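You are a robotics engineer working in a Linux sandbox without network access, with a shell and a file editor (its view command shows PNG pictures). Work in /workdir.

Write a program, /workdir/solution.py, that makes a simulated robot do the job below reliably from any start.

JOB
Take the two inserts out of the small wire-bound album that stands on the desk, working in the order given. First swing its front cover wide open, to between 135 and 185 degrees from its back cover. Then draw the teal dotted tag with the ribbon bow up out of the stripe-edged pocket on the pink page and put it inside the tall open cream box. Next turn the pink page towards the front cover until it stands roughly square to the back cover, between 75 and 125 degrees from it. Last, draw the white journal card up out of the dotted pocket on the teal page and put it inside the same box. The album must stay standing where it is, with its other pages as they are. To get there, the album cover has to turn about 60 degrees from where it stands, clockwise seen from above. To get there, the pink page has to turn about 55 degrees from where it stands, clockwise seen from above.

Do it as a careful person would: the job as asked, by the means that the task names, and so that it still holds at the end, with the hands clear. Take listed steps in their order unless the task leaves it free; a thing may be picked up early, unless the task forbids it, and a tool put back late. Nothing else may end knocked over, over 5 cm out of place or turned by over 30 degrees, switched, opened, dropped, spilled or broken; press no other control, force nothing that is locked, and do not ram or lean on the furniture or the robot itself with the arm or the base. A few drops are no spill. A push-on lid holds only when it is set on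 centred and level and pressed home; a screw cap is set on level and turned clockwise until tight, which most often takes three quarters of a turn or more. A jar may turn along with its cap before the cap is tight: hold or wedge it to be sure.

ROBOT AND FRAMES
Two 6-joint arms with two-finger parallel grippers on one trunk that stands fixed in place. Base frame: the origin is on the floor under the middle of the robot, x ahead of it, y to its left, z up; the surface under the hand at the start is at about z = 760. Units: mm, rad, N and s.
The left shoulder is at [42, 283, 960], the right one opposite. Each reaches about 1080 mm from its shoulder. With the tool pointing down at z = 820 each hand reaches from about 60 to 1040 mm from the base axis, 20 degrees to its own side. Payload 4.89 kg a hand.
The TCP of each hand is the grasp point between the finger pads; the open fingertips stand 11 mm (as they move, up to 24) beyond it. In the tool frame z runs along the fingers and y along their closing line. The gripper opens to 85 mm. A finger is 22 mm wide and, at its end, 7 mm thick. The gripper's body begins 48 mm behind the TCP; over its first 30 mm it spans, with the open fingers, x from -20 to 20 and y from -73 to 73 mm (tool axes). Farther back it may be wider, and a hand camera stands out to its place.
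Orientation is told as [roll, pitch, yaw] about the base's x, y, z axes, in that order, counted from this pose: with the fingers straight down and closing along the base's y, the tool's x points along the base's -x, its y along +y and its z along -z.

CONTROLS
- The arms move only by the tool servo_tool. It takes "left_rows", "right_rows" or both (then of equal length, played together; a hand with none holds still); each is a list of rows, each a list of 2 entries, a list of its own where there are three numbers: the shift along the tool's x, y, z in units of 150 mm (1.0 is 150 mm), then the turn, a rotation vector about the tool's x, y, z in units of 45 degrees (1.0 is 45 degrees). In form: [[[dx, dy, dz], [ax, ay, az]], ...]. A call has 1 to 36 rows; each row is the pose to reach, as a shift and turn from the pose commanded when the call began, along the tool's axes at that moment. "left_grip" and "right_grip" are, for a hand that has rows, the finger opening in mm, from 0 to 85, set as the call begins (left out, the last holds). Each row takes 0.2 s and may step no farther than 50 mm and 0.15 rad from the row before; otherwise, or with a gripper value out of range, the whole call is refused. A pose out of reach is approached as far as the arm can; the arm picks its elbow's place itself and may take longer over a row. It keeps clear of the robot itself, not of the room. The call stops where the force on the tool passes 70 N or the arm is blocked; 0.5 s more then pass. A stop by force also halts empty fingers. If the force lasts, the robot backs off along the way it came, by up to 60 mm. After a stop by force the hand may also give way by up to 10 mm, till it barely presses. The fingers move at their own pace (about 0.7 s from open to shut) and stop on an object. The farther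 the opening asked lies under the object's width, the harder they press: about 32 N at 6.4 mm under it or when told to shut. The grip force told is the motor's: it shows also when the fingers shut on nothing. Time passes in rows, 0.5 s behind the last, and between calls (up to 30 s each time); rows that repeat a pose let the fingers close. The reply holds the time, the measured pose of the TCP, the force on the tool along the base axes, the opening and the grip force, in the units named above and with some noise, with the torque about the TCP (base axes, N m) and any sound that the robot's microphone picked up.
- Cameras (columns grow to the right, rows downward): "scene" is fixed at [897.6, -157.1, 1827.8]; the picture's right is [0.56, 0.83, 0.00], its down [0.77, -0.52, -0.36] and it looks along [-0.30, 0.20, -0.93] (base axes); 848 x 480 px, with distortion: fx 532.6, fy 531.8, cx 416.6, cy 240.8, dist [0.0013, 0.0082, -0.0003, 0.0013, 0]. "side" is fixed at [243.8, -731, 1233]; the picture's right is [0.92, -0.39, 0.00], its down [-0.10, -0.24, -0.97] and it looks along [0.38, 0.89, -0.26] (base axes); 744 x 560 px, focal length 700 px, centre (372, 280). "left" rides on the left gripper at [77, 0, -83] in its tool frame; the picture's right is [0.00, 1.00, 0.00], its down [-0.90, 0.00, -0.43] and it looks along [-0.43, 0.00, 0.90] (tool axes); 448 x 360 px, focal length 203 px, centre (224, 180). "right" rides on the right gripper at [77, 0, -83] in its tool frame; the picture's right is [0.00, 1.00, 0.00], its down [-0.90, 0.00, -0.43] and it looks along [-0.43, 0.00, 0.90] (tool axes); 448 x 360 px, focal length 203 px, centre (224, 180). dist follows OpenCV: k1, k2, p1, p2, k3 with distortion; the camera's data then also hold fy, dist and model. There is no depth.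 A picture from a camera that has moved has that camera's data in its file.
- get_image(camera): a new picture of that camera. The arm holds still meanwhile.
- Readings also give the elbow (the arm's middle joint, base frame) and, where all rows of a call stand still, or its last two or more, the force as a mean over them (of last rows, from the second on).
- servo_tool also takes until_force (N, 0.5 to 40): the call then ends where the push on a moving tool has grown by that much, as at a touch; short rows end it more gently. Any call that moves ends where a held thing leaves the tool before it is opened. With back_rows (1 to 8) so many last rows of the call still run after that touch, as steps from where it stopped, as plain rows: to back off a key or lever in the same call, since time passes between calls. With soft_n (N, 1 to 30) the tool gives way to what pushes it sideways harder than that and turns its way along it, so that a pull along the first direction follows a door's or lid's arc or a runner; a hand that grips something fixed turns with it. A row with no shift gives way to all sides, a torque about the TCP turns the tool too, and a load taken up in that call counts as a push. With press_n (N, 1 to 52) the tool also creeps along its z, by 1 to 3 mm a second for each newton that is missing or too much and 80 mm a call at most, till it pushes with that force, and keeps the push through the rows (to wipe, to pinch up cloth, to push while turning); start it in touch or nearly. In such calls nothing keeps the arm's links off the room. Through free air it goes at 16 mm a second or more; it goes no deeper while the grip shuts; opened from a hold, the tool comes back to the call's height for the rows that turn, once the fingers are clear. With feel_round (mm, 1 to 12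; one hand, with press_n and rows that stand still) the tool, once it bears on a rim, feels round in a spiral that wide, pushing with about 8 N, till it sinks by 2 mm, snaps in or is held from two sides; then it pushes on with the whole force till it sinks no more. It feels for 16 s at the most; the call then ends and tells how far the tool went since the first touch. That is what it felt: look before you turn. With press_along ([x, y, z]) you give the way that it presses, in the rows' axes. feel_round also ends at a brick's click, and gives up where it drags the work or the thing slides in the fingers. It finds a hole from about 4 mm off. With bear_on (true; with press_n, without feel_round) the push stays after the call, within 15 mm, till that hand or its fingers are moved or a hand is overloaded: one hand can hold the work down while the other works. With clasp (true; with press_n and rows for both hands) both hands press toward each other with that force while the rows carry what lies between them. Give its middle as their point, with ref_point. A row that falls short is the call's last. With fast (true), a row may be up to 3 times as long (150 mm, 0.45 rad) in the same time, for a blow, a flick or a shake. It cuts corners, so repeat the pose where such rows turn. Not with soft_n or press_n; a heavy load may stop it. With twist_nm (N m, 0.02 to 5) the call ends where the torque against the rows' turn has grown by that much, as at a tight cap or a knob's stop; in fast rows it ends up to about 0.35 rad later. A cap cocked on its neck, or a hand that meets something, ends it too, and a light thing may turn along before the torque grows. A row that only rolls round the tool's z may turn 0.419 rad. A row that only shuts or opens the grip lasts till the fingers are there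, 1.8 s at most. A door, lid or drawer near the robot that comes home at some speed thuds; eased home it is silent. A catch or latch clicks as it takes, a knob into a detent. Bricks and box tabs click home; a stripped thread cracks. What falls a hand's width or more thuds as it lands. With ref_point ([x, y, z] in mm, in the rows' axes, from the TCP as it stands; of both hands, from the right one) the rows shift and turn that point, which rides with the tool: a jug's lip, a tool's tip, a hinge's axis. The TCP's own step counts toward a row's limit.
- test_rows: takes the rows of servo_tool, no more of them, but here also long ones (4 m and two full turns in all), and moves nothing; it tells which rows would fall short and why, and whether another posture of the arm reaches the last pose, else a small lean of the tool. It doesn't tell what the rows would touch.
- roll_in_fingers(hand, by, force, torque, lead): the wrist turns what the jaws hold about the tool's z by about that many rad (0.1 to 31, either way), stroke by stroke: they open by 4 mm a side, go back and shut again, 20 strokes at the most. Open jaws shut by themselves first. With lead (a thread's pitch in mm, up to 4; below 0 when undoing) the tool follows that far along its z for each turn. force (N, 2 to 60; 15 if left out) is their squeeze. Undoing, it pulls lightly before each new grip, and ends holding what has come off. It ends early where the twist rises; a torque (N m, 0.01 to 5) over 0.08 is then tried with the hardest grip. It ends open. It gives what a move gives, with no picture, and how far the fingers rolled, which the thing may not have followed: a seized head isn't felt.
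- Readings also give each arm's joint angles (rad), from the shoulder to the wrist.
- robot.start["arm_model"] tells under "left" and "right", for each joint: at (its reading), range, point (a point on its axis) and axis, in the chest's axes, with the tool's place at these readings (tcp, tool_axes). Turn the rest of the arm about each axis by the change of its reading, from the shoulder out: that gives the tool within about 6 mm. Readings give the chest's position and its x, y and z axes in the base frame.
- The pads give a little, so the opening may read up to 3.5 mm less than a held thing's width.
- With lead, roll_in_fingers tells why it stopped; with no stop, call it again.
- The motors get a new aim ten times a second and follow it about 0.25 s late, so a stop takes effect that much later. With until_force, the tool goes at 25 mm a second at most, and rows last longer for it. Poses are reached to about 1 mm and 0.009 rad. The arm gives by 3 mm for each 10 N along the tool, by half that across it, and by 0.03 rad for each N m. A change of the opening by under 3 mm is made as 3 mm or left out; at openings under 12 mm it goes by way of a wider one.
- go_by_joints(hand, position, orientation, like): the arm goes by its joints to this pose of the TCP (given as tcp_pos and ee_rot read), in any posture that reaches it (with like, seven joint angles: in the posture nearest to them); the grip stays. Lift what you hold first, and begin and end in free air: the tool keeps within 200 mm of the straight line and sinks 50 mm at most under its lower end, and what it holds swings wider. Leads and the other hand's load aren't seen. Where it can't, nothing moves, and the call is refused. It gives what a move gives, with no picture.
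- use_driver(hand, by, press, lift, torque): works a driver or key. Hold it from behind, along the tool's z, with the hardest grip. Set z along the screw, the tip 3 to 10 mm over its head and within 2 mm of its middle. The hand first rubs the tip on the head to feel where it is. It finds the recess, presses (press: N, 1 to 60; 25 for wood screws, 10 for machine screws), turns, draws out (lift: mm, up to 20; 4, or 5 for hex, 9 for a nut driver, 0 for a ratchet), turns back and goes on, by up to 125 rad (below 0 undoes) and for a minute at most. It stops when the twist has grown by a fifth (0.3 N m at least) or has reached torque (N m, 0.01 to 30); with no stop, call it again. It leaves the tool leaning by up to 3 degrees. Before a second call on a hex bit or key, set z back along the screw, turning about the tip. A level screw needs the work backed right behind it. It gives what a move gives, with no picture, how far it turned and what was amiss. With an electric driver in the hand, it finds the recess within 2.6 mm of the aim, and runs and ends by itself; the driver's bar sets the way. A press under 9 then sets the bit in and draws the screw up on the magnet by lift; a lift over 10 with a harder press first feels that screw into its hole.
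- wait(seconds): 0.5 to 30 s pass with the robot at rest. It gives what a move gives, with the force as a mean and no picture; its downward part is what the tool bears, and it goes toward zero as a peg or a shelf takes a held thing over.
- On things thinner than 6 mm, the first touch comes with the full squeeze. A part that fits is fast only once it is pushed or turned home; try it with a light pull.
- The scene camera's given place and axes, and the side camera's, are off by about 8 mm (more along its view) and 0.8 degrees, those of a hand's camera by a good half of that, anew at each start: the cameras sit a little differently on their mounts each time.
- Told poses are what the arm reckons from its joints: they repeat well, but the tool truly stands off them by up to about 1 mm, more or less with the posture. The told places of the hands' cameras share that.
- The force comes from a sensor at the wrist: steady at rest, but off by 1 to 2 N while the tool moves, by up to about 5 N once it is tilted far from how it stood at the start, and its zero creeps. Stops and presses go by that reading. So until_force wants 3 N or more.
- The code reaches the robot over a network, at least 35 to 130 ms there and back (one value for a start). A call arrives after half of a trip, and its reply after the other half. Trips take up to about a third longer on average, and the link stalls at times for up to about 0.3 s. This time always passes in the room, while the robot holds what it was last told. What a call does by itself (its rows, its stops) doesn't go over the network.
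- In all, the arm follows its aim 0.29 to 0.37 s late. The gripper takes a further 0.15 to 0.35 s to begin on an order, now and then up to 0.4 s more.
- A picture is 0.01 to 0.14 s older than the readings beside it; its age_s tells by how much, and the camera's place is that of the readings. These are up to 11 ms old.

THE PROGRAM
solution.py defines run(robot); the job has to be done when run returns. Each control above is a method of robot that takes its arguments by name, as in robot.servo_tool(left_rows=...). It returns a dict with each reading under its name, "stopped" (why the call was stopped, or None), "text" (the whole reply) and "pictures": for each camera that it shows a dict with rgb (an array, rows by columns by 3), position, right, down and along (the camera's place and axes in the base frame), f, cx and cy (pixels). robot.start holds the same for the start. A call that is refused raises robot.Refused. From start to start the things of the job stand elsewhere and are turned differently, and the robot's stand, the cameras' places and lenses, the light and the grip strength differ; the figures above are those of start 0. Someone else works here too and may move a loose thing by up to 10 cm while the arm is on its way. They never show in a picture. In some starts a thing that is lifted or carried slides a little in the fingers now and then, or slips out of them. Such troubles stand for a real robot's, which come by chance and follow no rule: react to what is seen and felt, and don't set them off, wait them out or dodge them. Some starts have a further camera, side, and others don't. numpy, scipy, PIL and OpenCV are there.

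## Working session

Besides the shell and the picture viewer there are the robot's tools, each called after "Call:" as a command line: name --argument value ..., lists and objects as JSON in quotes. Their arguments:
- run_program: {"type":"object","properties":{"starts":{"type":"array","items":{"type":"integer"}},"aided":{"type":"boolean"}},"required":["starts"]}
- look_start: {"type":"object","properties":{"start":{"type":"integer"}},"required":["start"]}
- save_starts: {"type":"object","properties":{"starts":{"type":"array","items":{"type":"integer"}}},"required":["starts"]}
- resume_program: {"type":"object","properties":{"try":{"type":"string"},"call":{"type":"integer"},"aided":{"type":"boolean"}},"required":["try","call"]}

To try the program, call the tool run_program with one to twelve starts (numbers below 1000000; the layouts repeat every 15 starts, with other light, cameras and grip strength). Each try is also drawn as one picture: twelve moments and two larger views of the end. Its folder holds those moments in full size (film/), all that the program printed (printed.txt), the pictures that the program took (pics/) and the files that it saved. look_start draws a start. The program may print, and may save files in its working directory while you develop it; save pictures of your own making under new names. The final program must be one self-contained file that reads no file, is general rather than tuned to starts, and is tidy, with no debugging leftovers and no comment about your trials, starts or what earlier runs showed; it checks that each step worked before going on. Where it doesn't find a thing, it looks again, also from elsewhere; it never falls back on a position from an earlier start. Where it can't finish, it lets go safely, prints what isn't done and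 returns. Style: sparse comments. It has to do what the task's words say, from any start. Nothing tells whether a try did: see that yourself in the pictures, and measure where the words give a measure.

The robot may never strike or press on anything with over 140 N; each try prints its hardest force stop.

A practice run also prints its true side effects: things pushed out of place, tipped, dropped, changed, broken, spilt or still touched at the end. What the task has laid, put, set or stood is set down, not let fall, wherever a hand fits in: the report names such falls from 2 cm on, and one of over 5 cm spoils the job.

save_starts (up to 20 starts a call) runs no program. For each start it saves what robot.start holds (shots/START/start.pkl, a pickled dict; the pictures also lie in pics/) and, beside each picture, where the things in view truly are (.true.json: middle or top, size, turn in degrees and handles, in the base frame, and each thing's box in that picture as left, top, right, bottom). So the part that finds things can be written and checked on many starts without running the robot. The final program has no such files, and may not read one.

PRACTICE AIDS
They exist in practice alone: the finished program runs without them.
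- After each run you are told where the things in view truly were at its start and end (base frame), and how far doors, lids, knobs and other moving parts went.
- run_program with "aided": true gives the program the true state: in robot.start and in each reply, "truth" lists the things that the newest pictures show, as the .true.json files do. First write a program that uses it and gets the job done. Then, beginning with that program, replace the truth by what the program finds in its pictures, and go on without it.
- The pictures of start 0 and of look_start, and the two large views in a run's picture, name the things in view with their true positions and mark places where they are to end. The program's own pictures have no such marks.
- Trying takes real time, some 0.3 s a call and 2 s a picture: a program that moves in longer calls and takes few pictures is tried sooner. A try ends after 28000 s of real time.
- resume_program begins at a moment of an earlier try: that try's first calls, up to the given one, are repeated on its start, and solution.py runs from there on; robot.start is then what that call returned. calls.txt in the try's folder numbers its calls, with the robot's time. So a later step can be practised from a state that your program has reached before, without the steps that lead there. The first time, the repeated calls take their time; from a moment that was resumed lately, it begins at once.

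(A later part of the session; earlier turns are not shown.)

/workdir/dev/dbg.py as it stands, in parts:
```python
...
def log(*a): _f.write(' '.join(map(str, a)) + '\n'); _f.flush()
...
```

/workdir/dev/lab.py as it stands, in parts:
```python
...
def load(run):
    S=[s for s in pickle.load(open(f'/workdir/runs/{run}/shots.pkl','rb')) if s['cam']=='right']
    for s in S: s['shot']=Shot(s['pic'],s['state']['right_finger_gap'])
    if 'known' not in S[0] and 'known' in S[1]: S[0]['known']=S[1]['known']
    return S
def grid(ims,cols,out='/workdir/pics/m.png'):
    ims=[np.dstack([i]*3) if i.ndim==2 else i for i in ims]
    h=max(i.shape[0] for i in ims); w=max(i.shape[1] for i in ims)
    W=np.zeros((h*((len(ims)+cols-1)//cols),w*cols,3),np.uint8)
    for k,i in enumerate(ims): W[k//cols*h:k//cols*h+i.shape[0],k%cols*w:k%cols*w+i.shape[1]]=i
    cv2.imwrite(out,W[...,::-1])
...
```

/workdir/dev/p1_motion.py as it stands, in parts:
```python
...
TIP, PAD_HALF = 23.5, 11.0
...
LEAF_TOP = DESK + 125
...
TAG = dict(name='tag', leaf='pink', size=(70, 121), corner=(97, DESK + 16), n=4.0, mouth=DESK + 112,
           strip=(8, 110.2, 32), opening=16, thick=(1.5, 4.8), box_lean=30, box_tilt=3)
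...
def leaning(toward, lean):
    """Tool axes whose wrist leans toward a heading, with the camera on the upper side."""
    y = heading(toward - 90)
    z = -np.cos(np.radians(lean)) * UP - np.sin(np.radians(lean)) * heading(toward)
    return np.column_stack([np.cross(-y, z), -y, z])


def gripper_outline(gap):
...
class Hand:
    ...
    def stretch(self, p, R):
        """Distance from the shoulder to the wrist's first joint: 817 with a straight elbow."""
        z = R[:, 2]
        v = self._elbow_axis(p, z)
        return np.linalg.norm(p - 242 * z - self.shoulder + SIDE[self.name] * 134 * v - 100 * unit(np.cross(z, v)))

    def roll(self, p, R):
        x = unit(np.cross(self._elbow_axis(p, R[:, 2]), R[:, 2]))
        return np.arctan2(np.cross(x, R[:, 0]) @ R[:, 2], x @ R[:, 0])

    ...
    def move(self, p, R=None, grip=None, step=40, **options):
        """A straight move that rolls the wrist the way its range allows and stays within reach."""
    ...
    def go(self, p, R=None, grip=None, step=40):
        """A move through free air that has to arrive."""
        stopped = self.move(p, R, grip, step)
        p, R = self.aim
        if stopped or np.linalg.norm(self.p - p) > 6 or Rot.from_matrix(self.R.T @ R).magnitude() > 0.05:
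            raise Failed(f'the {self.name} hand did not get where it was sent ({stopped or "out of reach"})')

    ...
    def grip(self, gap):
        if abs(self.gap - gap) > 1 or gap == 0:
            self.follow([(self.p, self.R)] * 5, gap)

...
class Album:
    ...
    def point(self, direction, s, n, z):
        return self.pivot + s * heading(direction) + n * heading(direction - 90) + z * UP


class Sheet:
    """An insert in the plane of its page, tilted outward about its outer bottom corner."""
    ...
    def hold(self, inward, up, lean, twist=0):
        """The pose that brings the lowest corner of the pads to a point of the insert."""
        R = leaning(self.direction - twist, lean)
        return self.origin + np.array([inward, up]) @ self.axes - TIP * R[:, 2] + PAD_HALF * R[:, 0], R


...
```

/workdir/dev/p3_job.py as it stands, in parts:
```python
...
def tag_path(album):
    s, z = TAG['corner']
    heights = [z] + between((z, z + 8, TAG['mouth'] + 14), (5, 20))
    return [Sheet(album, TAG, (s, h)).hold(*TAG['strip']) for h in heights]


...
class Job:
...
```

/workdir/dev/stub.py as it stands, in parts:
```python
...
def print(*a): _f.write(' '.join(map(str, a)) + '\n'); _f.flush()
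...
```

```bash
cd /workdir; python - <<'E'
import glob,re,numpy as np
for r in sorted(glob.glob('runs/0[123]*_start*')):
    try: L=open(r+'/log.txt').read().splitlines()
    except: continue
    out=[]
    for l in L:
        m=re.match(r'\s*slide (tag|card) (\w+) t ([\d.]+) \[(.*?)\] foot ([\d.]+) tilt (\d+) z ([\d.]+) gap ([\d.]+)',l)
        if m and m[1]=='tag':
            v=[float(x) for x in m[4].split()]
            out.append(f"{m[2][:3]}@{float(m[3]):.0f} g{-0.53*v[0]+0.85*v[2]:.0f} h{0.85*v[0]+0.53*v[2]:.0f} gap{m[8]}")
    if out: print(r[5:], ' | '.join(out))
E
```

```text
027_start15 pin@83 g72 h34 gap3.3 | lif@84 g72 h34 gap3.3 | pin@98 g72 h33 gap3.3 | lif@100 g104 h30 gap0.0 | pin@116 g71 h32 gap3.3 | lif@121 g71 h31 gap3.3 | che@122 g72 h32 gap3.3 | che@128 g72 h32 gap3.3 | che@148 g73 h31 gap3.3
027_start16 pin@83 g72 h33 gap3.2 | lif@88 g73 h31 gap3.2 | che@90 g74 h29 gap3.2 | che@96 g81 h28 gap2.3 | che@114 g81 h28 gap2.3
027_start18 pin@88 g72 h32 gap3.2 | lif@93 g73 h31 gap3.2 | che@94 g75 h29 gap3.2 | che@98 g76 h27 gap3.2 | che@119 g78 h27 gap3.2
028_start19 pin@83 g72 h33 gap3.1 | lif@88 g72 h33 gap3.1 | che@90 g74 h32 gap3.1 | che@93 g78 h31 gap2.9 | che@112 g82 h29 gap2.3
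028_start23 pin@77 g73 h29 gap3.0 | lif@82 g73 h29 gap3.0 | che@84 g73 h28 gap3.0
028_start24 pin@78 g72 h33 gap3.2 | lif@80 g97 h31 gap0.0 | pin@89 g72 h31 gap3.2 | lif@94 g73 h31 gap3.2 | che@96 g72 h31 gap3.2 | che@100 g73 h31 gap3.2 | che@120 g78 h26 gap3.2
028_start25 pin@87 g73 h31 gap3.1 | lif@92 g73 h30 gap3.1 | che@93 g73 h30 gap3.1 | che@97 g81 h27 gap2.4 | che@115 g81 h27 gap2.4
028_start28 pin@86 g72 h31 gap3.1 | lif@91 g79 h30 gap2.4 | che@93 g78 h31 gap2.4 | che@97 g78 h31 gap2.4 | che@116 g81 h29 gap2.4
028_start29 pin@83 g71 h29 gap3.6 | lif@88 g72 h30 gap3.6 | che@89 g75 h28 gap3.2 | che@94 g74 h29 gap3.6 | che@116 g77 h26 gap3.2
029_start23 pin@80 g71 h29 gap3.4 | lif@86 g71 h30 gap3.4 | che@87 g72 h31 gap3.4 | che@90 g71 h30 gap3.4 | che@90 g71 h30 gap3.4 | che@97 g71 h30 gap3.4 | che@116 g71 h29 gap3.4
029_start32 pin@79 g72 h31 gap3.1 | lif@84 g73 h30 gap3.1 | che@85 g73 h31 gap3.1 | che@91 g76 h33 gap2.9 | che@112 g77 h34 gap2.4
029_start35 pin@82 g71 h31 gap3.1 | lif@87 g72 h30 gap3.6 | che@89 g72 h30 gap3.6 | che@93 g72 h31 gap3.6 | che@114 g72 h31 gap3.6
029_start37 pin@79 g71 h29 gap3.6 | lif@84 g71 h29 gap3.6 | che@86 g72 h28 gap3.6 | che@90 g71 h29 gap3.6 | che@109 g75 h26 gap3.2
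029_start41 pin@77 g72 h33 gap3.2 | lif@82 g78 h31 gap2.8 | che@84 g77 h32 gap2.8 | che@89 g80 h31 gap2.4 | che@109 g81 h31 gap2.4
029_start42 pin@82 g73 h30 gap3.0 | lif@88 g72 h30 gap3.0 | che@89 g73 h30 gap3.0 | che@93 g72 h30 gap3.0 | che@113 g73 h30 gap3.0
029_start43 pin@101 g72 h32 gap3.2 | lif@106 g72 h32 gap3.2 | che@108 g72 h32 gap3.2 | che@113 g72 h32 gap3.2 | che@133 g72 h32 gap3.2
029_start44 pin@80 g72 h31 gap3.7 | lif@85 g73 h31 gap3.7 | che@86 g72 h31 gap3.7 | che@91 g72 h31 gap3.7 | che@112 g71 h31 gap3.7
035_start37 pin@81 g71 h29 gap3.6 | lif@84 g101 h28 gap0.0 | pin@93 g73 h28 gap3.6 | lif@99 g73 h28 gap3.6 | che@101 g75 h26 gap3.2 | che@105 g78 h24 gap3.2 | che@126 g78 h25 gap3.2
035_start53 pin@85 g72 h32 gap3.1 | lif@91 g72 h32 gap3.1 | che@92 g72 h32 gap3.1 | che@95 g72 h32 gap3.1 | che@115 g72 h32 gap3.1
035_start54 pin@85 g72 h28 gap3.1 | lif@91 g72 h27 gap3.5 | che@93 g72 h28 gap3.5 | che@98 g73 h28 gap3.5 | che@120 g73 h28 gap3.5
035_start55 pin@82 g73 h31 gap3.2 | lif@86 g129 h31 gap0.0 | pin@98 g73 h31 gap3.2 | lif@104 g73 h30 gap3.2 | che@105 g73 h30 gap3.2 | che@109 g73 h30 gap3.2 | che@129 g72 h30 gap3.2
035_start58 pin@84 g73 h31 gap3.3 | lif@90 g73 h31 gap3.3 | che@91 g73 h31 gap3.3 | che@95 g73 h31 gap3.3 | che@114 g74 h29 gap3.3
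035_start59 pin@88 g72 h28 gap3.2 | lif@93 g71 h28 gap3.6 | che@95 g71 h28 gap3.6 | che@100 g79 h28 gap2.4 | che@120 g86 h24 gap2.4
```

```bash
cd /workdir; python - <<'E'
exec(open('dev/lab.py').read())
S=load('035_start59')
print([s['tag'] for s in S])
k=S[14]['known']
for n in ('dotted tag','journal card','pink page','photo box'): print(k[n])
ims=[cv2.resize(S[i]['pic']['rgb'],None,fx=1.5,fy=1.5,interpolation=cv2.INTER_CUBIC) for i in (5,12,15,16)]
grid(ims,2)
E
```

```text
['survey0', 'survey1', 'survey2', 'survey3', 'survey4', 'survey5', 'survey6', 'survey7', 'survey8', 'measure_album9', 'measure_album10', 'measure_album11', 'measure_album12', 'measure_album13', 'measure_album14', 'measure_box15', 'box_stayed16', 'after17', 'measure_album18', 'measure_album19', 'measure_album20', 'measure_album21', 'measure_album22', 'measure_album23', 'measure_album24', 'measure_album25', 'measure_album26', 'measure_box27', 'box_stayed28', 'after29', 'measure_album30', 'measure_album31', 'measure_album32', 'measure_album33', 'measure_album34', 'measure_album35']
{'name': 'dotted tag', 'centre': [940.0, 80.0, 840.0], 'size': [70.0, 3.0, 129.0], 'yaw': -124.0, 'tilt': 0, 'foot_top_z': [776.0, 904.0]}
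{'name': 'journal card', 'centre': [987.0, 1.0, 848.0], 'size': [78.0, 1.0, 84.0], 'yaw': -86.0, 'tilt': 0, 'foot_top_z': [806.0, 890.0]}
{'name': 'pink page', 'centre': [924.0, 55.0, 820.0], 'handles': [[870.0, -26.0, 866.0]], 'moves': 'turns', 'axis': [0.0, 0.0, -1.0], 'pivot': [977.0, 130.0, 822.0], 'now': 45.0, 'shut_open': [0.0, 186.0]}
{'name': 'photo box', 'centre': [540.0, -432.0, 848.0], 'size': [210.0, 140.0, 176.0], 'yaw': 95.0, 'tilt': 0, 'foot_top_z': [760.0, 936.0]}
```

View /workdir/pics/m.png

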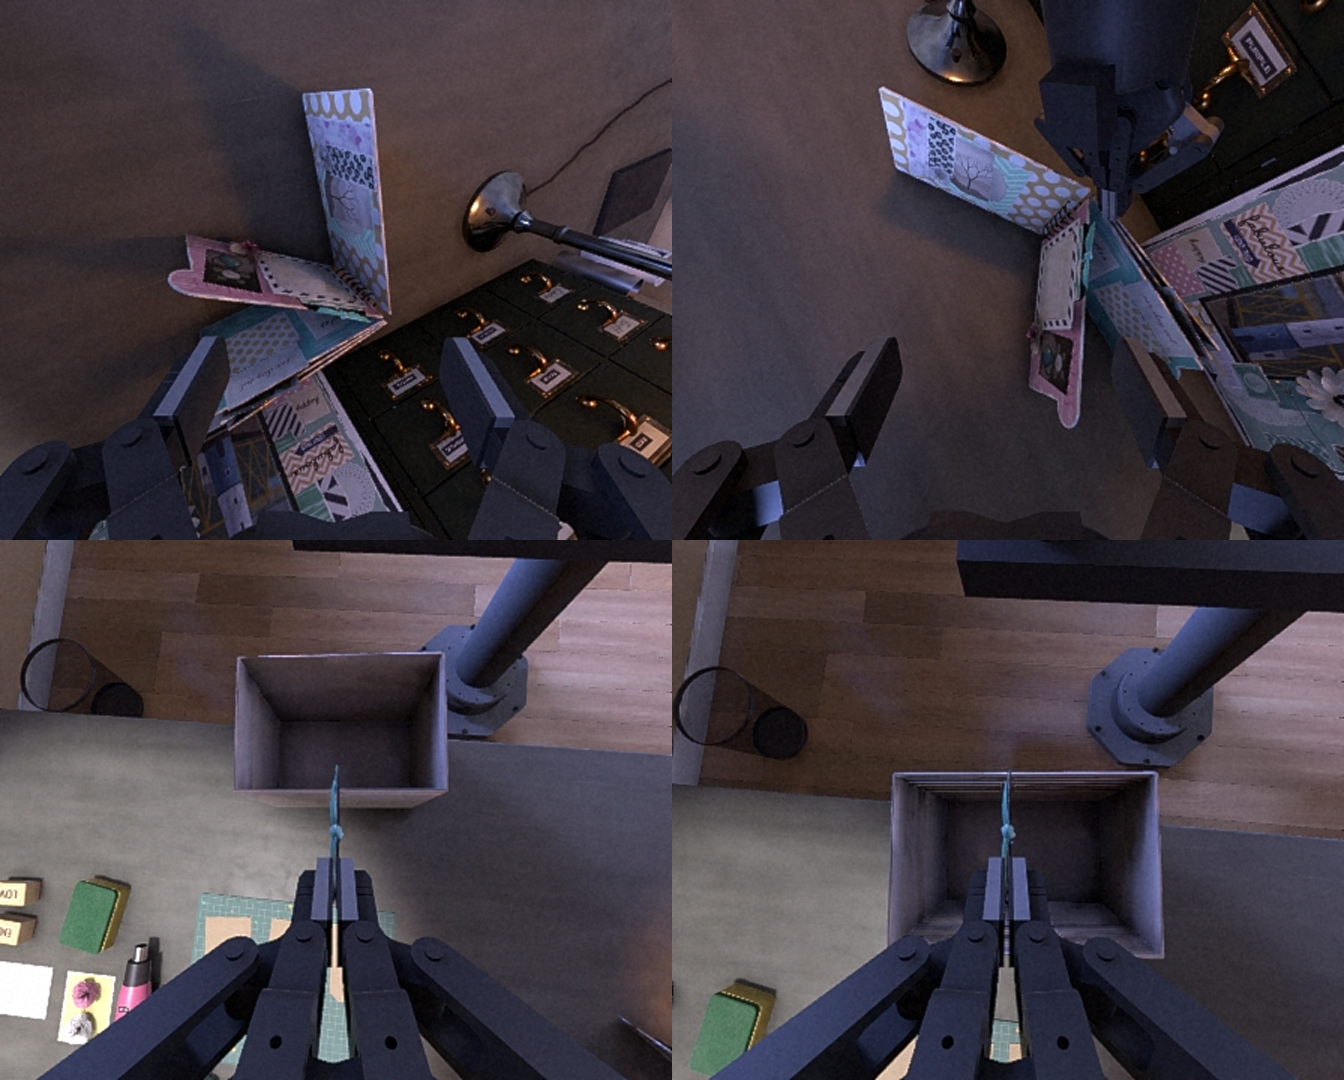

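```bash
cd /workdir; ls runs | head -60 | tr '\n' ' '; echo; grep -l -i "tag" dev/e*.py; for r in runs/00[3-9]* runs/01[0-3]*; do echo "== $r"; head -c 700 $r/printed.txt; done | cut -c1-220 | head -120
```

```text
002_start0 003_start0 004_start8 005_start9 006_start0 007_start8 008_start10 009_start0 010_start0 011_start0 012_start0 013_start0 014_start10 015_start10 016_start0 017_start0 018_start0 019_start10 019_start8 020_start14 020_start3 020_start9 021_start14 021_start4 022_start4 023_start9 024_start9 025_start9 026_start14 026_start4 026_start6 027_start15 027_start16 027_start18 028_start19 028_start23 028_start24 028_start25 028_start28 028_start29 029_start23 029_start32 029_start35 029_start37 029_start41 029_start42 029_start43 029_start44 030_start37 031_start37 032_start37 033_start37 034_start37 035_start37 035_start53 035_start54 035_start55 035_start58 035_start59 
dev/e11.py
dev/e13.py
dev/e14.py
dev/e15.py
dev/e16.py
dev/e5.py
dev/e6.py
== runs/003_start0
desk left t 7.0 p [649.8, 280.1, 783.4] rpy [-0.002, 0.0, 0.0] F [0.7, -0.1, 1.4] T [-0.01, 0.08, 0.01] gap 0.0 25.1 q [0.009, 0.571, 0.0, 1.841, 2.414, 1.569, 0.009] stop stopped in row 8 (left hand): the force on the t
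   left t 8.1 p [649.7, 280.1, 783.4] rpy [-0.002, -0.002, 0.0] F [0.2, 0.1, 1.0] T [-0.04, 0.01, 0.0] gap 0.0 25.6 q [0.009, 0.571, 0.0, 1.841, 2.414, 1.569, 0.009] stop None
desk left t 14.7 p [649.9, 280.2, 783.5] rpy [0.001, 0.005, 0.0] F [0.1, 0.0, 1.3] T [-0.02, 0.01, 0.01] gap 15.8 0.0 q [0.01, 0.572, 0.0, 1.834, 2.402, 1.573, 0.01] stop stopped in row 8 (le== runs/004_start8
desk 783.9 [650.3 279.7 783.9] [-0.6  0.3  2.9]
cover stop True tip 885.0 884.9 [-0.5  0.5  2.6] [728.  185.4 908.3]
pink stop False tip 874.1 874.1 [-0.2  0.2  0.1] [797.7  65.5 897.5]
tag stop True tip 904.2 904.0 [-0.1  0.8  2.1] [840.6 130.9 927.4]
tag85 stop True tip 900.0 900.0 [-0.4  0.   1. ] [826.6 111.5 923.4]
teal stop True tip 885.4 885.4 [0.7 0.2 2.6] [876.  129.9 908.8]
card stop True tip 884.4 884.3 [ 0.1 -0.1  2.1] [879.2  74.9 907.7]
photo stop True tip 898.5 898.4 [ 0.6 -0.5  2.5] [891.4  71.2 921.8]
== runs/005_start9
[ 576.42609563   52.58588149 1006.30830119] [[ 0.25358253 -0.80873608 -0.5306994 ]
 [ 0.34867597  0.5881717  -0.72971167]
 [ 0.90228652  0.          0.43113691]]
[ 587.48115581   66.47361813 1031.78239103] [[ 5.72238838e-01  8.13733471e-01 -1.01884984e-01]
 [ 8.01134373e-01 -5.81238194e-01 -1.42638977e-01]
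 [-1.75289554e-01  2.77555756e-17 -9.84516923e-01]]
 right t 10.8 p [885.4, -50.7, 950.5] rpy [-0.004, -0.344, 1.627] F [0.9, -0.1, -0.5] T [0.03, 0.14, 0.04] gap 85.2 0.1 q [0.182, 1.086, 0.0, 0.445, 1.578, 1.23, -1.438] stop None
 right t 12.4 p [886.1, -69.6, 939.9] rpy [0.005, -0.696, 1.625] F [1.8, 0.9, -0.8] T [-0.1, 0.21, 0.17] gap 85.2 0.1 q [0.073, 1.012, 0.0, 0.712, 1.735, 0.874,== runs/006_start0
 right t 4.5 p [426.3, -304.3, 1079.7] rpy [-0.002, -0.002, 1.17] F [-0.3, 0.2, -0.1] T [-0.02, -0.04, 0.0] gap 0.0 25.3 q [-0.052, -0.312, 0.0, 1.993, 1.682, 1.571, -1.22] stop None
 right t 10.7 p [426.0, -304.8, 1079.8] rpy [0.0, -0.002, -0.405] F [0.2, 0.0, 0.1] T [0.01, 0.04, -0.01] gap 0.0 26.8 q [-0.052, -0.312, 0.0, 1.993, 1.681, 1.571, 0.353] stop None
== runs/007_start8
lean 0 tip 0.4000935998751629 box corner 0.0 [0.2 0.2 0.7]
lean 20 tip 4.494805069016138 box corner 3.762221576582356 [-1.3  0.3  1.3]
lean 40 tip 7.618214570252576 box corner 7.070663706551931 [-1.8  0.   1.2]
card stop True tip 890.5 [-0.9 -1.1  1. ] [877.7  69.8 913.9]
    [('journal card', None, [887.0, 51.0, 848.0], 0), ('gold dotted page', 3.2, [895.0, 84.0, 826.0], None), ('teal page', 6.8, [887.0, 82.0, 823.0], None)]
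photo112 stop True tip 898.1 [-0.3 -0.8  1.1] [892.5  70.4 921.5]
    [('journal card', None, [887.0, 51.0, 848.0], 0), ('gold dotted page', 2.9, [896.0, 84.0, 826.0], None), ('teal page', 6.8, [887.0, 82.0, 823.0], None)]
photo94 stop True tip 892.8 [0.4 0.8 1.1] [897.== runs/008_start10
   T [('album', 158.7, [927.0, 218.0, 822.0], None, None, None)]
lean 40 pitch 0
at right t 25.0 p [931.9, 69.5, 912.5] rpy [0.01, 0.702, -2.177] F [0.9, -0.6, 0.9] T [0.0, 0.13, 0.08] gap 15.6 0.1 q [0.278, 1.141, 0.0, 0.672, 2.398, 1.157, 2.583] stop None
shut right t 27.4 p [931.0, 70.2, 912.7] rpy [0.014, 0.702, -2.171] F [0.6, 0.2, 1.5] T [-0.05, 0.09, 0.19] gap 3.1 34.4 q [0.279, 1.14, 0.0, 0.677, 2.402, 1.159, 2.581] stop None
   T [('album', 158.7, [927.0, 218.0, 822.0], None, None, None), ('dotte', None, [938.0, 80.0, 840.0], -126.0, 1, [776.0, 904.0]), ('pink ', 46.3, [922.0, 55.0, 820.0], None, None, None), ('journ', None, [987.0, 1.0, 848
   T album 148.6 | dotted [889, 80, 840] y-124 t0 [776, 904] | pink 45.2 | journal [937, 1, 848] y-86 t0 [806, 890] | scrapbook [944, 38, 822] y-90 t0 [760, 885] | teal 6.8 | gold 3.1
hold l t 21.0 p [831.4, 245.1, 907.7] F [-0.5, 0.0, 6.3] gap 0.0 21.8 
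   T album 148.6 | dotted [889, 80, 840] y-124 t0 [776, 904] | pink 45.2 | journal [937, 1, 848] y-86 t0 [806, 890] | scrapbook [944, 38, 823] y-90 t0 [760, 885] | teal 6.8 | gold 3.1
n 2.806322644415035
lean 25 pitch 0
at r t 30.0 p [877.6, 62.9, 912.9] F [-0.6, 0.7, -0.3] gap 15.8 0.1 
   T album 148.6 | dotted [889, 80, 840] y-124 t0 [776, 904] | pink 45.2 | journal [937, 1, 848] y-86 t0 [806, 890] | teal 6.8 | scrapbook [944, 38, 823] y-== runs/010_start0
   T album 148.6 | dotted [889, 80, 840] y-124 t0 [776, 904] | pink 45.2 | journal [937, 1, 848] y-86 t0 [806, 890] | scrapbook [944, 38, 822] y-90 t0 [760, 885] | teal 6.8 | gold 3.1
hold roll 2.5628253413334114 735.8525639382373
touch l t 23.2 p [932.2, 114.9, 906.0] F [1.9, 0.7, 1.0] gap 0.0 25.6 stop
[ 0.37950755 -0.23822847 -1.97831988]
hold l t 25.6 p [932.1, 115.0, 905.6] F [1.7, 0.7, 9.0] gap 0.0 25.7 
   T album 148.6 | dotted [889, 80, 840] y-124 t0 [776, 904] | pink 45.2 | journal [937, 1, 848] y-86 t0 [806, 890] | scrapbook [944, 38, 822] y-90 t0 [760, 885] | gold 3.1 | teal 6.8
taken [-0.15576064  0.10088188 29.42729188]
err [ 0.44 -0.1   0.43] [0.0049 0.0003 0.001 ]
err [ 0.34 == runs/011_start0
null 1.04
null -0.13
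5 [-0.2 -0.2 -1. ] 3.6
15 [ 0.5 -0.2 -0.7] 3.6
40 [-0.3 -0.5 -1. ] 3.6
70 [ 0.2  0.  -1.1] 3.6
100 [ 0.3 -0.8 -1. ] 3.6
125 [ 0.2  0.1 -1.3] 3.6
   T album 148.6 | dotted [887, 81, 965] y-125 t1 [901, 1030] | pink 47.2 | journal [937, 1, 848] y-86 t0 [806, 890] | scrapbook [944, 38, 822] y-90 t0 [760, 885] | gold 3.0 | teal 6.8
   T album 148.6 | dotted [521, -143, 1047] y45 t40 [975, 1119] | photo [521, -136, 848] y136 t0 [760, 936] | pink 47.2 | journal [937, 1, 848] y-86 t0 [806, 890] | scrapbook [944, 38, 822] y-90 t0 [760, 885] | gold 3.0 
low r t 73.9 p [501.0, -157.5, 918.6] F [-0.2, 0.2, 0.3] gap 3.6 26.9 
floor r t 76.5 p [500.8, -157.9, 907.7] F [-0.5== runs/012_start0
{'name': 'journal card', 'centre': [937.0, 1.0, 848.0], 'size': [78.0, 1.0, 84.0], 'yaw': -86.0, 'tilt': 0, 'foot_top_z': [806.0, 890.0]} [927. 129.   0.]
lean 35 pitch 10
REACH 826.6679698763701
[-0.4039966  -0.68402953 24.72889109]
touch [-3.99659926e-03 -1.84029530e-01 -4.17110891e+00]
 r t 105.4 p [932.7, -33.6, 907.0] F [-0.4, 0.8, 0.3] gap 11.9 0.0 
   T album 148.5 | dotted [520, -142, 835] y45 t42 [764, 907] | pink 93.5 | journal [937, 1, 848] y-86 t0 [806, 890] | scrapbook [944, 38, 822] y-90 t0 [760, 885] | teal 6.8 | gold 3.0
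[-3.99659926e-03 -1.84029530e-01 -4.17110891e+00]
shut r t 109.8 p [932.6, -33.7, 907.7] F [0.4, 1.0, 0.6] gap 2.9 26.6 
null -0.89
null -0.03
   T album 148== runs/013_start0
lean 35 pitch 10
5 891.0 gap 0.0 24.8 [0. 0. 0.]
4 889.7 gap 0.0 25.4 [-0.1 -0.2  1.2]
3 888.4 gap 1.1 25.1 [0.4 0.3 0.8]
2 887.8 gap 1.4 24.8 [-0.1 -0.1  0.1]
1 886.3 gap 1.4 25.3 [0.1 0.1 0. ]
0 886.2 gap 1.4 24.9 [0.3 0.4 0.6]
-1 884.6 gap 2.2 25.1 [-0.1  1.2  2.1]
-2 884.1 gap 2.9 26.5 [0.5 0.5 0.1]
0.5 886.1 gap 1.4 25.3 [ 0.8 -0.1  0.3]
null -0.79
null 0.59
null -0.72
   T album 148.6 | dotted [520, -142, 835] y45 t42 [764, 907] | pink 93.5 | journal [936, 0, 849] y-86 t1 [807, 891] | scrapbook [944, 38, 822] y-90 t0 [760, 885] | teal 6.9 | gold 3.0
3 [ 0.4 -0.2 -2.4] 1.4
8 [ 0.   0.5 -2.8] 1.4
15 [-0.3  0.4 -2.6] 1.4
40 [-0.2 -0.5 -0.6] 1.4
70 [-0.2 -0.3  0.1] 1.4
   T album 150.1 | d
```

```bash
cd /workdir; python - <<'E'
exec(open('dev/lab.py').read())
ims=[]
for run in ('035_start37','035_start54','035_start58'):
    S=load(run)
    s=[s for s in S if s['tag'].startswith('box_stayed')][-1]
    ims.append(cv2.resize(s['pic']['rgb'][100:300,124:324],None,fx=3,fy=3,interpolation=cv2.INTER_CUBIC))
grid(ims,3)
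E
cat dev/e5.py | head -80
```

```text
TIP = 23.5
def pinch(point, R):
    """TCP that puts the pads' lowest corner at point."""
    side = -np.sign(R[2, 0]) if abs(R[2, 0]) > 0.05 else 0
    return point - TIP * R[:, 2] - 11 * side * R[:, 0]

def choose(point, ang, lift, leans, pitches):
    for pitch in pitches:
        for lean in leans:
            R = over(ang, lean, True, pitch)
            if max(stretch('right', pinch(point + h * UP, R), R) for h in (0, lift)) < 800:
                print('lean', lean, 'pitch', pitch); return R

def tr(b, *names):
    print('   T', [(t['name'][:5], t.get('now'), t['centre'], t.get('yaw'), t.get('tilt'), t.get('foot_top_z')) for t in b.last['truth'] if any(n in t['name'] for n in names)])

def swing(b, H, piv, r, off, a0, a1):
    H.move(piv + r * heading(a0) + off * heading(a0 - 90) + 960 * UP, over(a0), grip=20)
    H.move(H.p - 72 * UP, step=15)
    H.follow([(piv + r * heading(a) + off * heading(a - 90) + 888 * UP, over(a)) for a in np.linspace(a0, a1, 24)[1:]])
    H.move(H.p + 8 * heading(a1 + 90), step=4)
    H.move(H.p + 70 * UP); b.look(H.name)

def put(b, H, corners):
    box = truth(b, 'photo box'); c = np.array(box['centre']); c[2] = 0
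    best = None
    for a in (box['yaw'] + 90, box['yaw'] - 90):
        R = over(a)
        ang = np.linalg.norm(Rot.from_matrix(H.R.T @ R).as_rotvec())
        if best is None or ang < best[0]: best = ang, R
    R = best[1]
    pts = corners @ R.T
    p = c - np.array([*((pts.max(0) + pts.min(0)) / 2)[:2], 0]) + (767 - pts[:, 2].min()) * UP
    H.move([p[0], p[1], p[2] + 210], R); b.look('right'); tr(b, 'tag', 'card')
    H.move(p, step=20); H.show('down'); b.look('right'); tr(b, 'tag', 'card')
    H.grip(25); tr(b, 'tag', 'card')
    H.move(p + 200 * UP, step=20); b.look('right'); tr(b, 'tag', 'card')

def take(b, H, piv, ang, s, n, low, lift, leans, pitches, rect, gap):
    u, nn = heading(ang), heading(ang - 90)
    point = piv + s * u + n * nn + low * UP
    R = choose(point, ang, lift, leans, pitches)
    p = pinch(point, R)
    H.move([650, -150, 1080], over(270 - 90))
    H.move([700, -120, 1060], over(ang - 180 + 30), grip=gap)
    H.move(p + 40 * UP, R); b.look('right', 'above')
    H.move(p, R, step=8); H.move(p, R); H.show('at'); b.look('right', 'at')
    H.grip(0); H.show('shut'); b.look('right', 'shut'); tr(b, 'tag', 'card', 'page', 'album')
    corners = np.array([(piv + ss * u + n * nn + z * UP - H.p) @ H.R for ss in rect[:2] for z in rect[2:]])
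    for h in (5, 20, lift * 0.6, lift):
        H.move(p + h * UP, R, step=5); H.show('lift'); tr(b, 'tag', 'card', 'page', 'album')
    b.look('right', 'lifted')
    H.move(p + 190 * UP + 100 * heading(200), R); b.look('right', 'lifted')
    return corners

def run(robot):
    b = Bot(robot)
    L, Rr = b.left, b.right
    piv = np.array(truth(b, 'album cover')['pivot']); piv[2] = 0
    swing(b, L, piv, 150, 5, 180, 180 - 60.5); tr(b, 'cover')
    L.move([600, 330, 1100], R0)
    piv = np.array(truth(b, 'album cover')['pivot']); piv[2] = 0
    c = take(b, Rr, piv, 235, 68, 2.7, 888, 105, (0, 10, 20, 25, 30, 35, 40, 45), (0, 5, 10), (27, 97, 776, 893), 16)
    put(b, Rr, c)
    Rr.move([500, -250, 1100])
    swing(b, L, piv, 150, 0, 235, 235 - 58); tr(b, 'page')
    L.move([600, 330, 1100], R0)
    t = truth(b, 'journal card'); piv = np.array(truth(b, 'album cover')['pivot']); piv[2] = 0
    ang = 280 - truth(b, 'teal page')['now']
    n = (np.array(t['centre']) - piv) @ heading(ang - 90); print('n', n)
    c = take(b, Rr, piv, ang, 157, n, 886, 65, (0, 10, 20, 25, 30, 35), (0, 4, 8, 12, 16, 20, 24), (90, 168, 806, 890), 12)
    put(b, Rr, c)
    b.save()
```

View /workdir/pics/m.png

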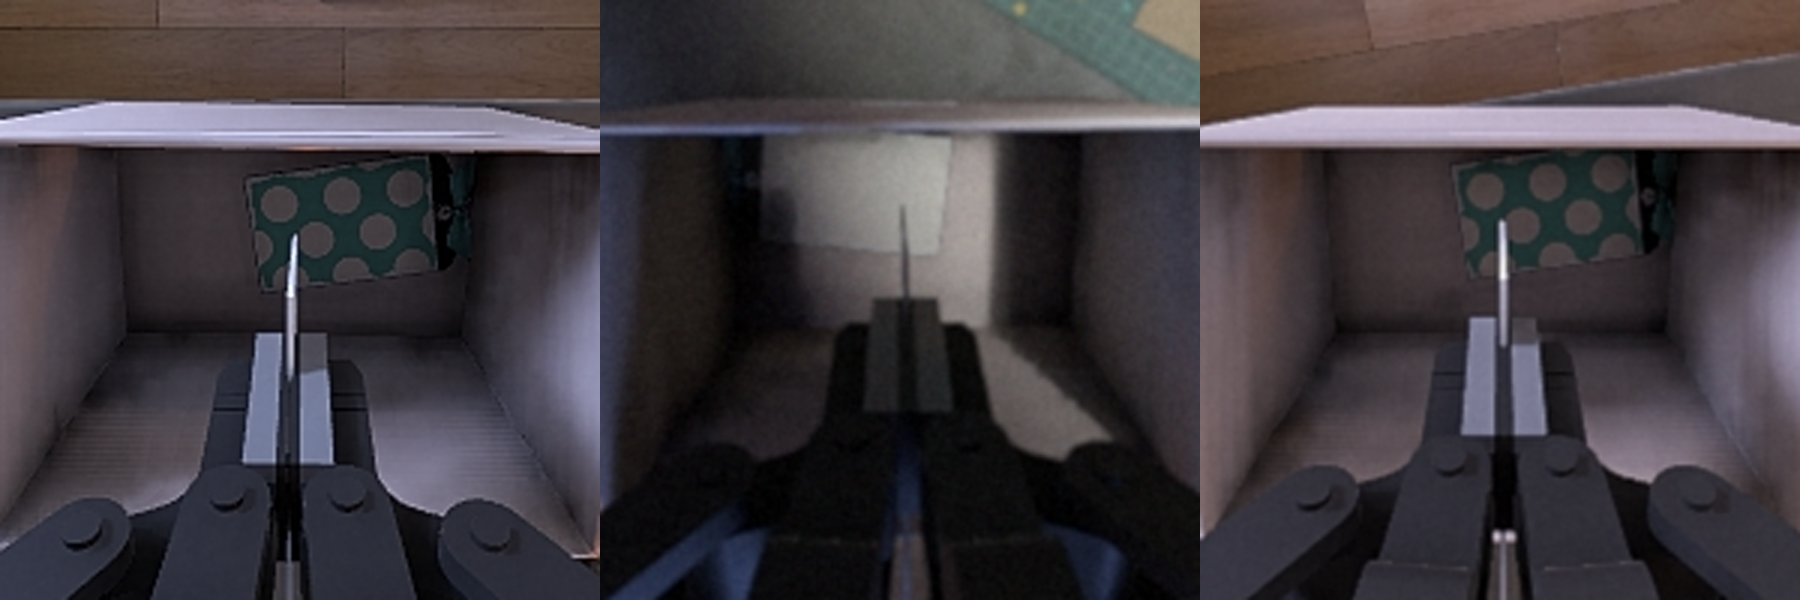

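```bash
cd /workdir; grep -n "" runs/035_start53/calls.txt | sed -n 28,56p; cat > /tmp/tail.py <<'E'
def run(robot):
    J = Job(robot); J.mount = np.zeros(6); J.steadied = True
    J.album = Album(np.array([877., 179.5, 0]), dict(back=280.4, gold=277, teal=273.5, pink=235.2, cover=131.3))
    H = J.right
    pose = lambda i, u: Sheet(J.album, TAG).hold(i, u, 40)
    H.go(*pose(8, 220), grip=16); H.go(*pose(8, 160))
    for i in (0, 8, 16, 24, 35):
        out = []
        for u in (130, 127, 125, 123, 121, 119, 117, 115, 113, 111):
            H.move(*pose(i, u), grip=16, step=5, until_force=3); H.grip(0); out.append((u, H.gap)); H.grip(16)
        print(i, out)
        H.move(*pose(i, 135))
E
cat dev/p1_motion.py dev/p2_eyes.py dev/p3_job.py dev/dbg.py /tmp/tail.py > solution.py
```

```text
28:28 46.7 s get_image
29:29 48.0 s servo_tool
30:30 48.1 s get_image
31:31 49.4 s servo_tool
32:32 49.5 s get_image
33:33 51.0 s servo_tool
34:34 56.1 s servo_tool
35:35 57.7 s servo_tool
36:36 60.0 s servo_tool
37:37 62.5 s servo_tool
38:38 64.1 s servo_tool
39:39 64.2 s get_image
40:40 65.7 s servo_tool
41:41 65.8 s get_image
42:42 67.2 s servo_tool
43:43 67.3 s get_image
44:44 70.2 s servo_tool
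45:45 71.4 s servo_tool
46:46 73.5 s servo_tool
47:47 75.8 s servo_tool
48:48 77.0 s wait
49:49 79.2 s servo_tool
50:50 80.4 s wait
51:51 81.4 s servo_tool
52:52 82.6 s wait
53:53 83.6 s servo_tool
54:54 84.8 s wait
55:55 90.6 s servo_tool
56:56 92.2 s servo_tool
```

Call:
resume_program --try "035_start53" --call 43 --aided true

```text
start 53: the program ran to its end; ended at 343 s after 157 calls; force stops 0; side effects: album is still touched; album gold is still touched; album teal is still touched; picture: runs/036_start53/film.png
truly, at the start (base frame, mm): album cover middle [776.0, 185.0, 822.0], turned to 100.0 degrees (shut 0.0, open 194.0); dotted tag middle [840.0, 131.0, 840.0], turned -125.0 degrees; photo box middle [640.0, -17.0, 848.0], turned -49.0 degrees; pink page middle [825.0, 106.0, 820.0], turned to 45.0 degrees (shut 0.0, open 186.0); journal card middle [887.0, 51.0, 848.0], turned -86.0 degrees
truly, at the end (base frame, mm): album cover middle [812.0, 259.0, 822.0], turned to 147.9 degrees (shut 0.0, open 194.0); dotted tag middle [838.0, 132.0, 840.0], turned -126.0 degrees; photo box middle [640.0, -17.0, 848.0], turned -49.0 degrees; pink page middle [822.0, 107.0, 820.0], turned to 46.6 degrees (shut 0.0, open 186.0); journal card middle [889.0, 51.0, 848.0], turned -85.0 degrees; scrapbook album middle [894.0, 88.0, 822.0], turned -90.0 degrees; gold dotted page middle [896.0, 84.0, 826.0], turned to 2.6 degrees (shut 0.0, open 178.0); teal page middle [888.0, 82.0, 823.0], turned to 6.0 degrees (shut 0.0, open 182.0); scrapbook layout middle [1005.0, -35.0, 913.0], turned -90.0 degrees; purple drawer middle [1171.0, 223.0, 908.0], slid to 0.0 (shut 0.0, open 240.0); lamp button middle [876.0, 443.0, 789.0],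 slid to -0.0 (shut 0.0, open 4.0); twine drawer middle [1171.0, 61.0, 908.0], slid to 0.0 (shut 0.0, open 240.0); white drawer middle [1171.0, 223.0, 808.0], slid to 0.0 (shut 0.0, open 240.0); yellow drawer middle [1171.0, 223.0, 1009.0], slid to 0.0 (shut 0.0, open 240.0); tickets drawer middle [1171.0, 61.0, 808.0], slid to 0.0 (shut 0.0, open 240.0); clips drawer middle [1171.0, 61.0, 1009.0], slid to -0.0 (shut 0.0, open 240.0)
truly, parts that move: album cover turns from 0 (shut) to 194 (open) degrees: 100 at the start, 100 to 148.2 on the way, 147.9 at the end; pink page turns from 0 (shut) to 186 (open) degrees: 45 at the start, 41.1 to 52.9 on the way, 46.6 at the end; lamp shade turns from 0 (shut) to 360 (open) degrees: 0 at the start, 0 to 0 on the way, 0 at the end; teal page turns from 0 (shut) to 182 (open) degrees: 6.8 at the start, 6 to 6.8 on the way, 6 at the end; gold dotted page turns from 0 (shut) to 178 (open) degrees: 3.2 at the start, 2.6 to 3.2 on the way, 2.6 at the end; buttons drawer slides from 0 (shut) to 240 (open) mm: 0 at the start, 0 to 0 on the way, 0 at the end; gold drawer slides from 0 (shut) to 240 (open) mm: 0 at the start, 0 to 0 on the way, 0 at the end; clips drawer slides from 0 (shut) to 240 (open) mm: -0 at the start, -0 to -0 on the way, -0 at the end
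0 [(130, 0.0), (127, 0.0), (125, 0.0), (123, 0.0), (121, 0.0), (119, 0.0), (117, 0.0), (115, 2.4), (113, 2.4), (111, 2.9)]
8 [(130, 0.0), (127, 0.0), (125, 0.0), (123, 0.0), (121, 0.0), (119, 2.4), (117, 2.4), (115, 2.4), (113, 3.1), (111, 3.1)]
16 [(130, 0.0), (127, 0.0), (125, 0.0), (123, 0.0), (121, 0.0), (119, 0.0), (117, 0.0), (115, 0.0), (113, 0.0), (111, 0.0)]
24 [(130, 0.0), (127, 0.0), (125, 0.0), (123, 0.0), (121, 0.0), (119, 2.9), (117, 2.4), (115, 3.1), (113, 3.1), (111, 3.1)]
35 [(130, 0.0), (127, 0.0), (125, 0.0), (123, 0.0), (121, 2.4), (119, 2.4), (117, 2.9), (115, 3.1), (113, 3.1), (111, 3.1)]
```

```bash
cd /workdir; python - <<'E'
import glob,re,numpy as np
for r in sorted(glob.glob('runs/0[123]*_start*')):
    try: L=open(r+'/log.txt').read().splitlines()
    except: continue
    out=[]
    for l in L:
        m=re.match(r'\s*slide (tag|card) (\w+) t ([\d.]+) \[(.*?)\] foot ([\d.]+) tilt (\d+) z ([\d.]+) gap ([\d.]+)',l)
        if m and m[1]=='card':
            v=[float(x) for x in m[4].split()]
            out.append(f"{m[2][:3]} {v[0]:.0f},{v[2]:.0f}"+('' if float(m[8])>0.5 else ' OUT'))
    if out: print(r[5:], ' | '.join(out))
E
```

```text
027_start15 pin -25,71 | pro -22,73 | dee -23,45 | lif -32,50 | che -32,50 | che -33,50 | che -33,49
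027_start16 pin -26,69 | pro -22,71 | dee -25,44 | lif -25,44 | che -24,44 | che -27,49 | che -28,50
027_start18 pin -26,70 | pro -22,71 | dee -24,44 | lif -24,44 | che -25,44 | che -24,43 | che -23,44
028_start19 pin -25,71 | pro -22,72 | dee -24,44 | lif -25,45 | che -29,45 | che -29,45 | che -29,44
028_start24 pin -25,69 | pro -23,70 | dee -24,44 | lif -25,43 | che -25,43 | che -23,50 | che -23,51
028_start25 pin -25,69 | pro -43,81 OUT | dee -43,59 OUT | pin -26,69 | pro -22,71 | dee -24,44 | lif -24,44 | che -24,44 | che -23,48 | che -24,48
028_start28 pin -26,69 | pro -50,85 OUT | dee -45,58 OUT | pin -26,68 | pro -44,81 OUT | dee -44,59 OUT | pin -26,69 | pro -23,69 | dee -24,43 | lif -25,43 | che -25,43 | che -24,46 | che -23,49
028_start29 pin -28,66 | pro -69,92 OUT | dee -44,59 OUT | pin -27,68 | pro -23,69 | dee -26,42 | lif -26,42 | che -26,42 | che -26,46 | che -25,47
029_start23 pin -26,68 | pro -23,68 | dee -25,40 | lif -25,40 | che -25,40 | che -25,39 | che -25,40
029_start32 pin -26,70 | pro -22,71 | dee -25,44 | lif -25,45 | che -24,44 | che -30,48 | che -30,48
029_start35 pin -27,68 | pro -23,69 | dee -26,42 | lif -26,43 | che -25,43 | che -24,43 | che -25,44
029_start41 pin -26,68 | pro -23,69 | dee -24,41 | lif -25,41 | che -25,41 | che -25,41 | che -25,41
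029_start42 pin -26,69 | pro -23,69 | dee -25,43 | lif -26,43 | che -25,43 | che -25,43 | che -26,43
029_start43 pin -25,70 | pro -22,71 | dee -23,44 | lif -23,45 | che -24,45 | che -23,44 | che -24,44
029_start44 pin -25,67 | pro -23,67 | dee -25,41 | lif -25,41 | che -25,42 | che -25,42 | che -25,42
033_start37 pin -26,68 | pro -22,69 | dee -25,43 | lif -58,66 OUT | dee -26,44 | lif -25,43 | che -26,43 | che -23,49 | che -23,49
035_start37 pin -26,68 | pro -22,68 | dee -25,40 | lif -26,40 | che -25,40 | che -26,40 | che -25,41
035_start53 pin -25,70 | pro -21,71 | dee -25,43 | lif -25,43 | che -24,42 | che -24,42 | che -25,43
035_start54 pin -26,69 | pro -22,70 | dee -25,42 | lif -25,43 | che -25,43 | che -25,43 | che -26,43
035_start55 pin -25,68 | pro -38,66 OUT | dee -25,42 | lif -26,42 | che -26,42 | che -26,42 | che -25,45
035_start58 pin -25,71 | pro -22,71 | dee -25,44 | lif -26,44 | che -25,44 | che -25,44 | che -25,44
035_start59 pin -25,69 | pro -23,70 | dee -25,41 | lif -25,41 | che -25,41 | che -24,40 | che -24,41
```

```bash
cd /workdir; cat > dev/t17.py <<'E'
exec(open('/workdir/dev/lab.py').read()); exec(open('/workdir/dev/p3_job.py').read())
from scipy.spatial import cKDTree
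Rh=Hand(None,{}, 'right')
def dense(gap):
    o=gripper_outline(gap)
    ring=[(45*np.cos(a),45*np.sin(a),z) for a in np.linspace(0,6.28,24) for z in range(-100,-250,-5)]
    return np.vstack([o,o*[1,0,1],o*[0,1,1],ring])
for piv in ((978,130),(928,180),(878,80)):
  A=Album(np.array([*piv,0.]),dict(back=280.2,teal=273.4,pink=235.2,cover=131))
  back=280.2
  R = leaning(back - 165, 35) @ Rot.from_euler('z', -90, degrees=True).as_matrix()
  p = A.point(back - 4, 22, -6, LEAF_TOP) - TIP * R[:, 2] + 6.5 * np.sign(R[2, 1]) * R[:, 1]
  T=cKDTree(dense(0)@R.T+p)
  for inward,lean in ((8,32),(12,32),(16,32),(16,36),(20,36)):
    TAG['strip']=(inward,110.2,lean)
    P=tag_path(A)
    print(piv,inward,lean,'stretch',round(max(Rh.stretch(*q) for q in P)),'roll',round(Rh.roll(*P[0]),2),'clear',round(min(T.query(dense(16)@q[1].T+q[0])[0].min() for q in P)))
E
python dev/t17.py
```

```text
(978, 130) 8 32 stretch 803 roll 2.54 clear 32
(978, 130) 12 32 stretch 807 roll 2.55 clear 28
(978, 130) 16 32 stretch 810 roll 2.55 clear 24
(978, 130) 16 36 stretch 795 roll 2.56 clear 29
(978, 130) 20 36 stretch 799 roll 2.56 clear 26
(928, 180) 8 32 stretch 783 roll 2.61 clear 32
(928, 180) 12 32 stretch 787 roll 2.62 clear 28
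(928, 180) 16 32 stretch 790 roll 2.62 clear 24
(928, 180) 16 36 stretch 775 roll 2.63 clear 29
(928, 180) 20 36 stretch 778 roll 2.63 clear 26
(878, 80) 8 32 stretch 695 roll 2.52 clear 32
(878, 80) 12 32 stretch 698 roll 2.52 clear 28
(878, 80) 16 32 stretch 702 roll 2.52 clear 24
(878, 80) 16 36 stretch 687 roll 2.53 clear 29
(878, 80) 20 36 stretch 690 roll 2.54 clear 26
```

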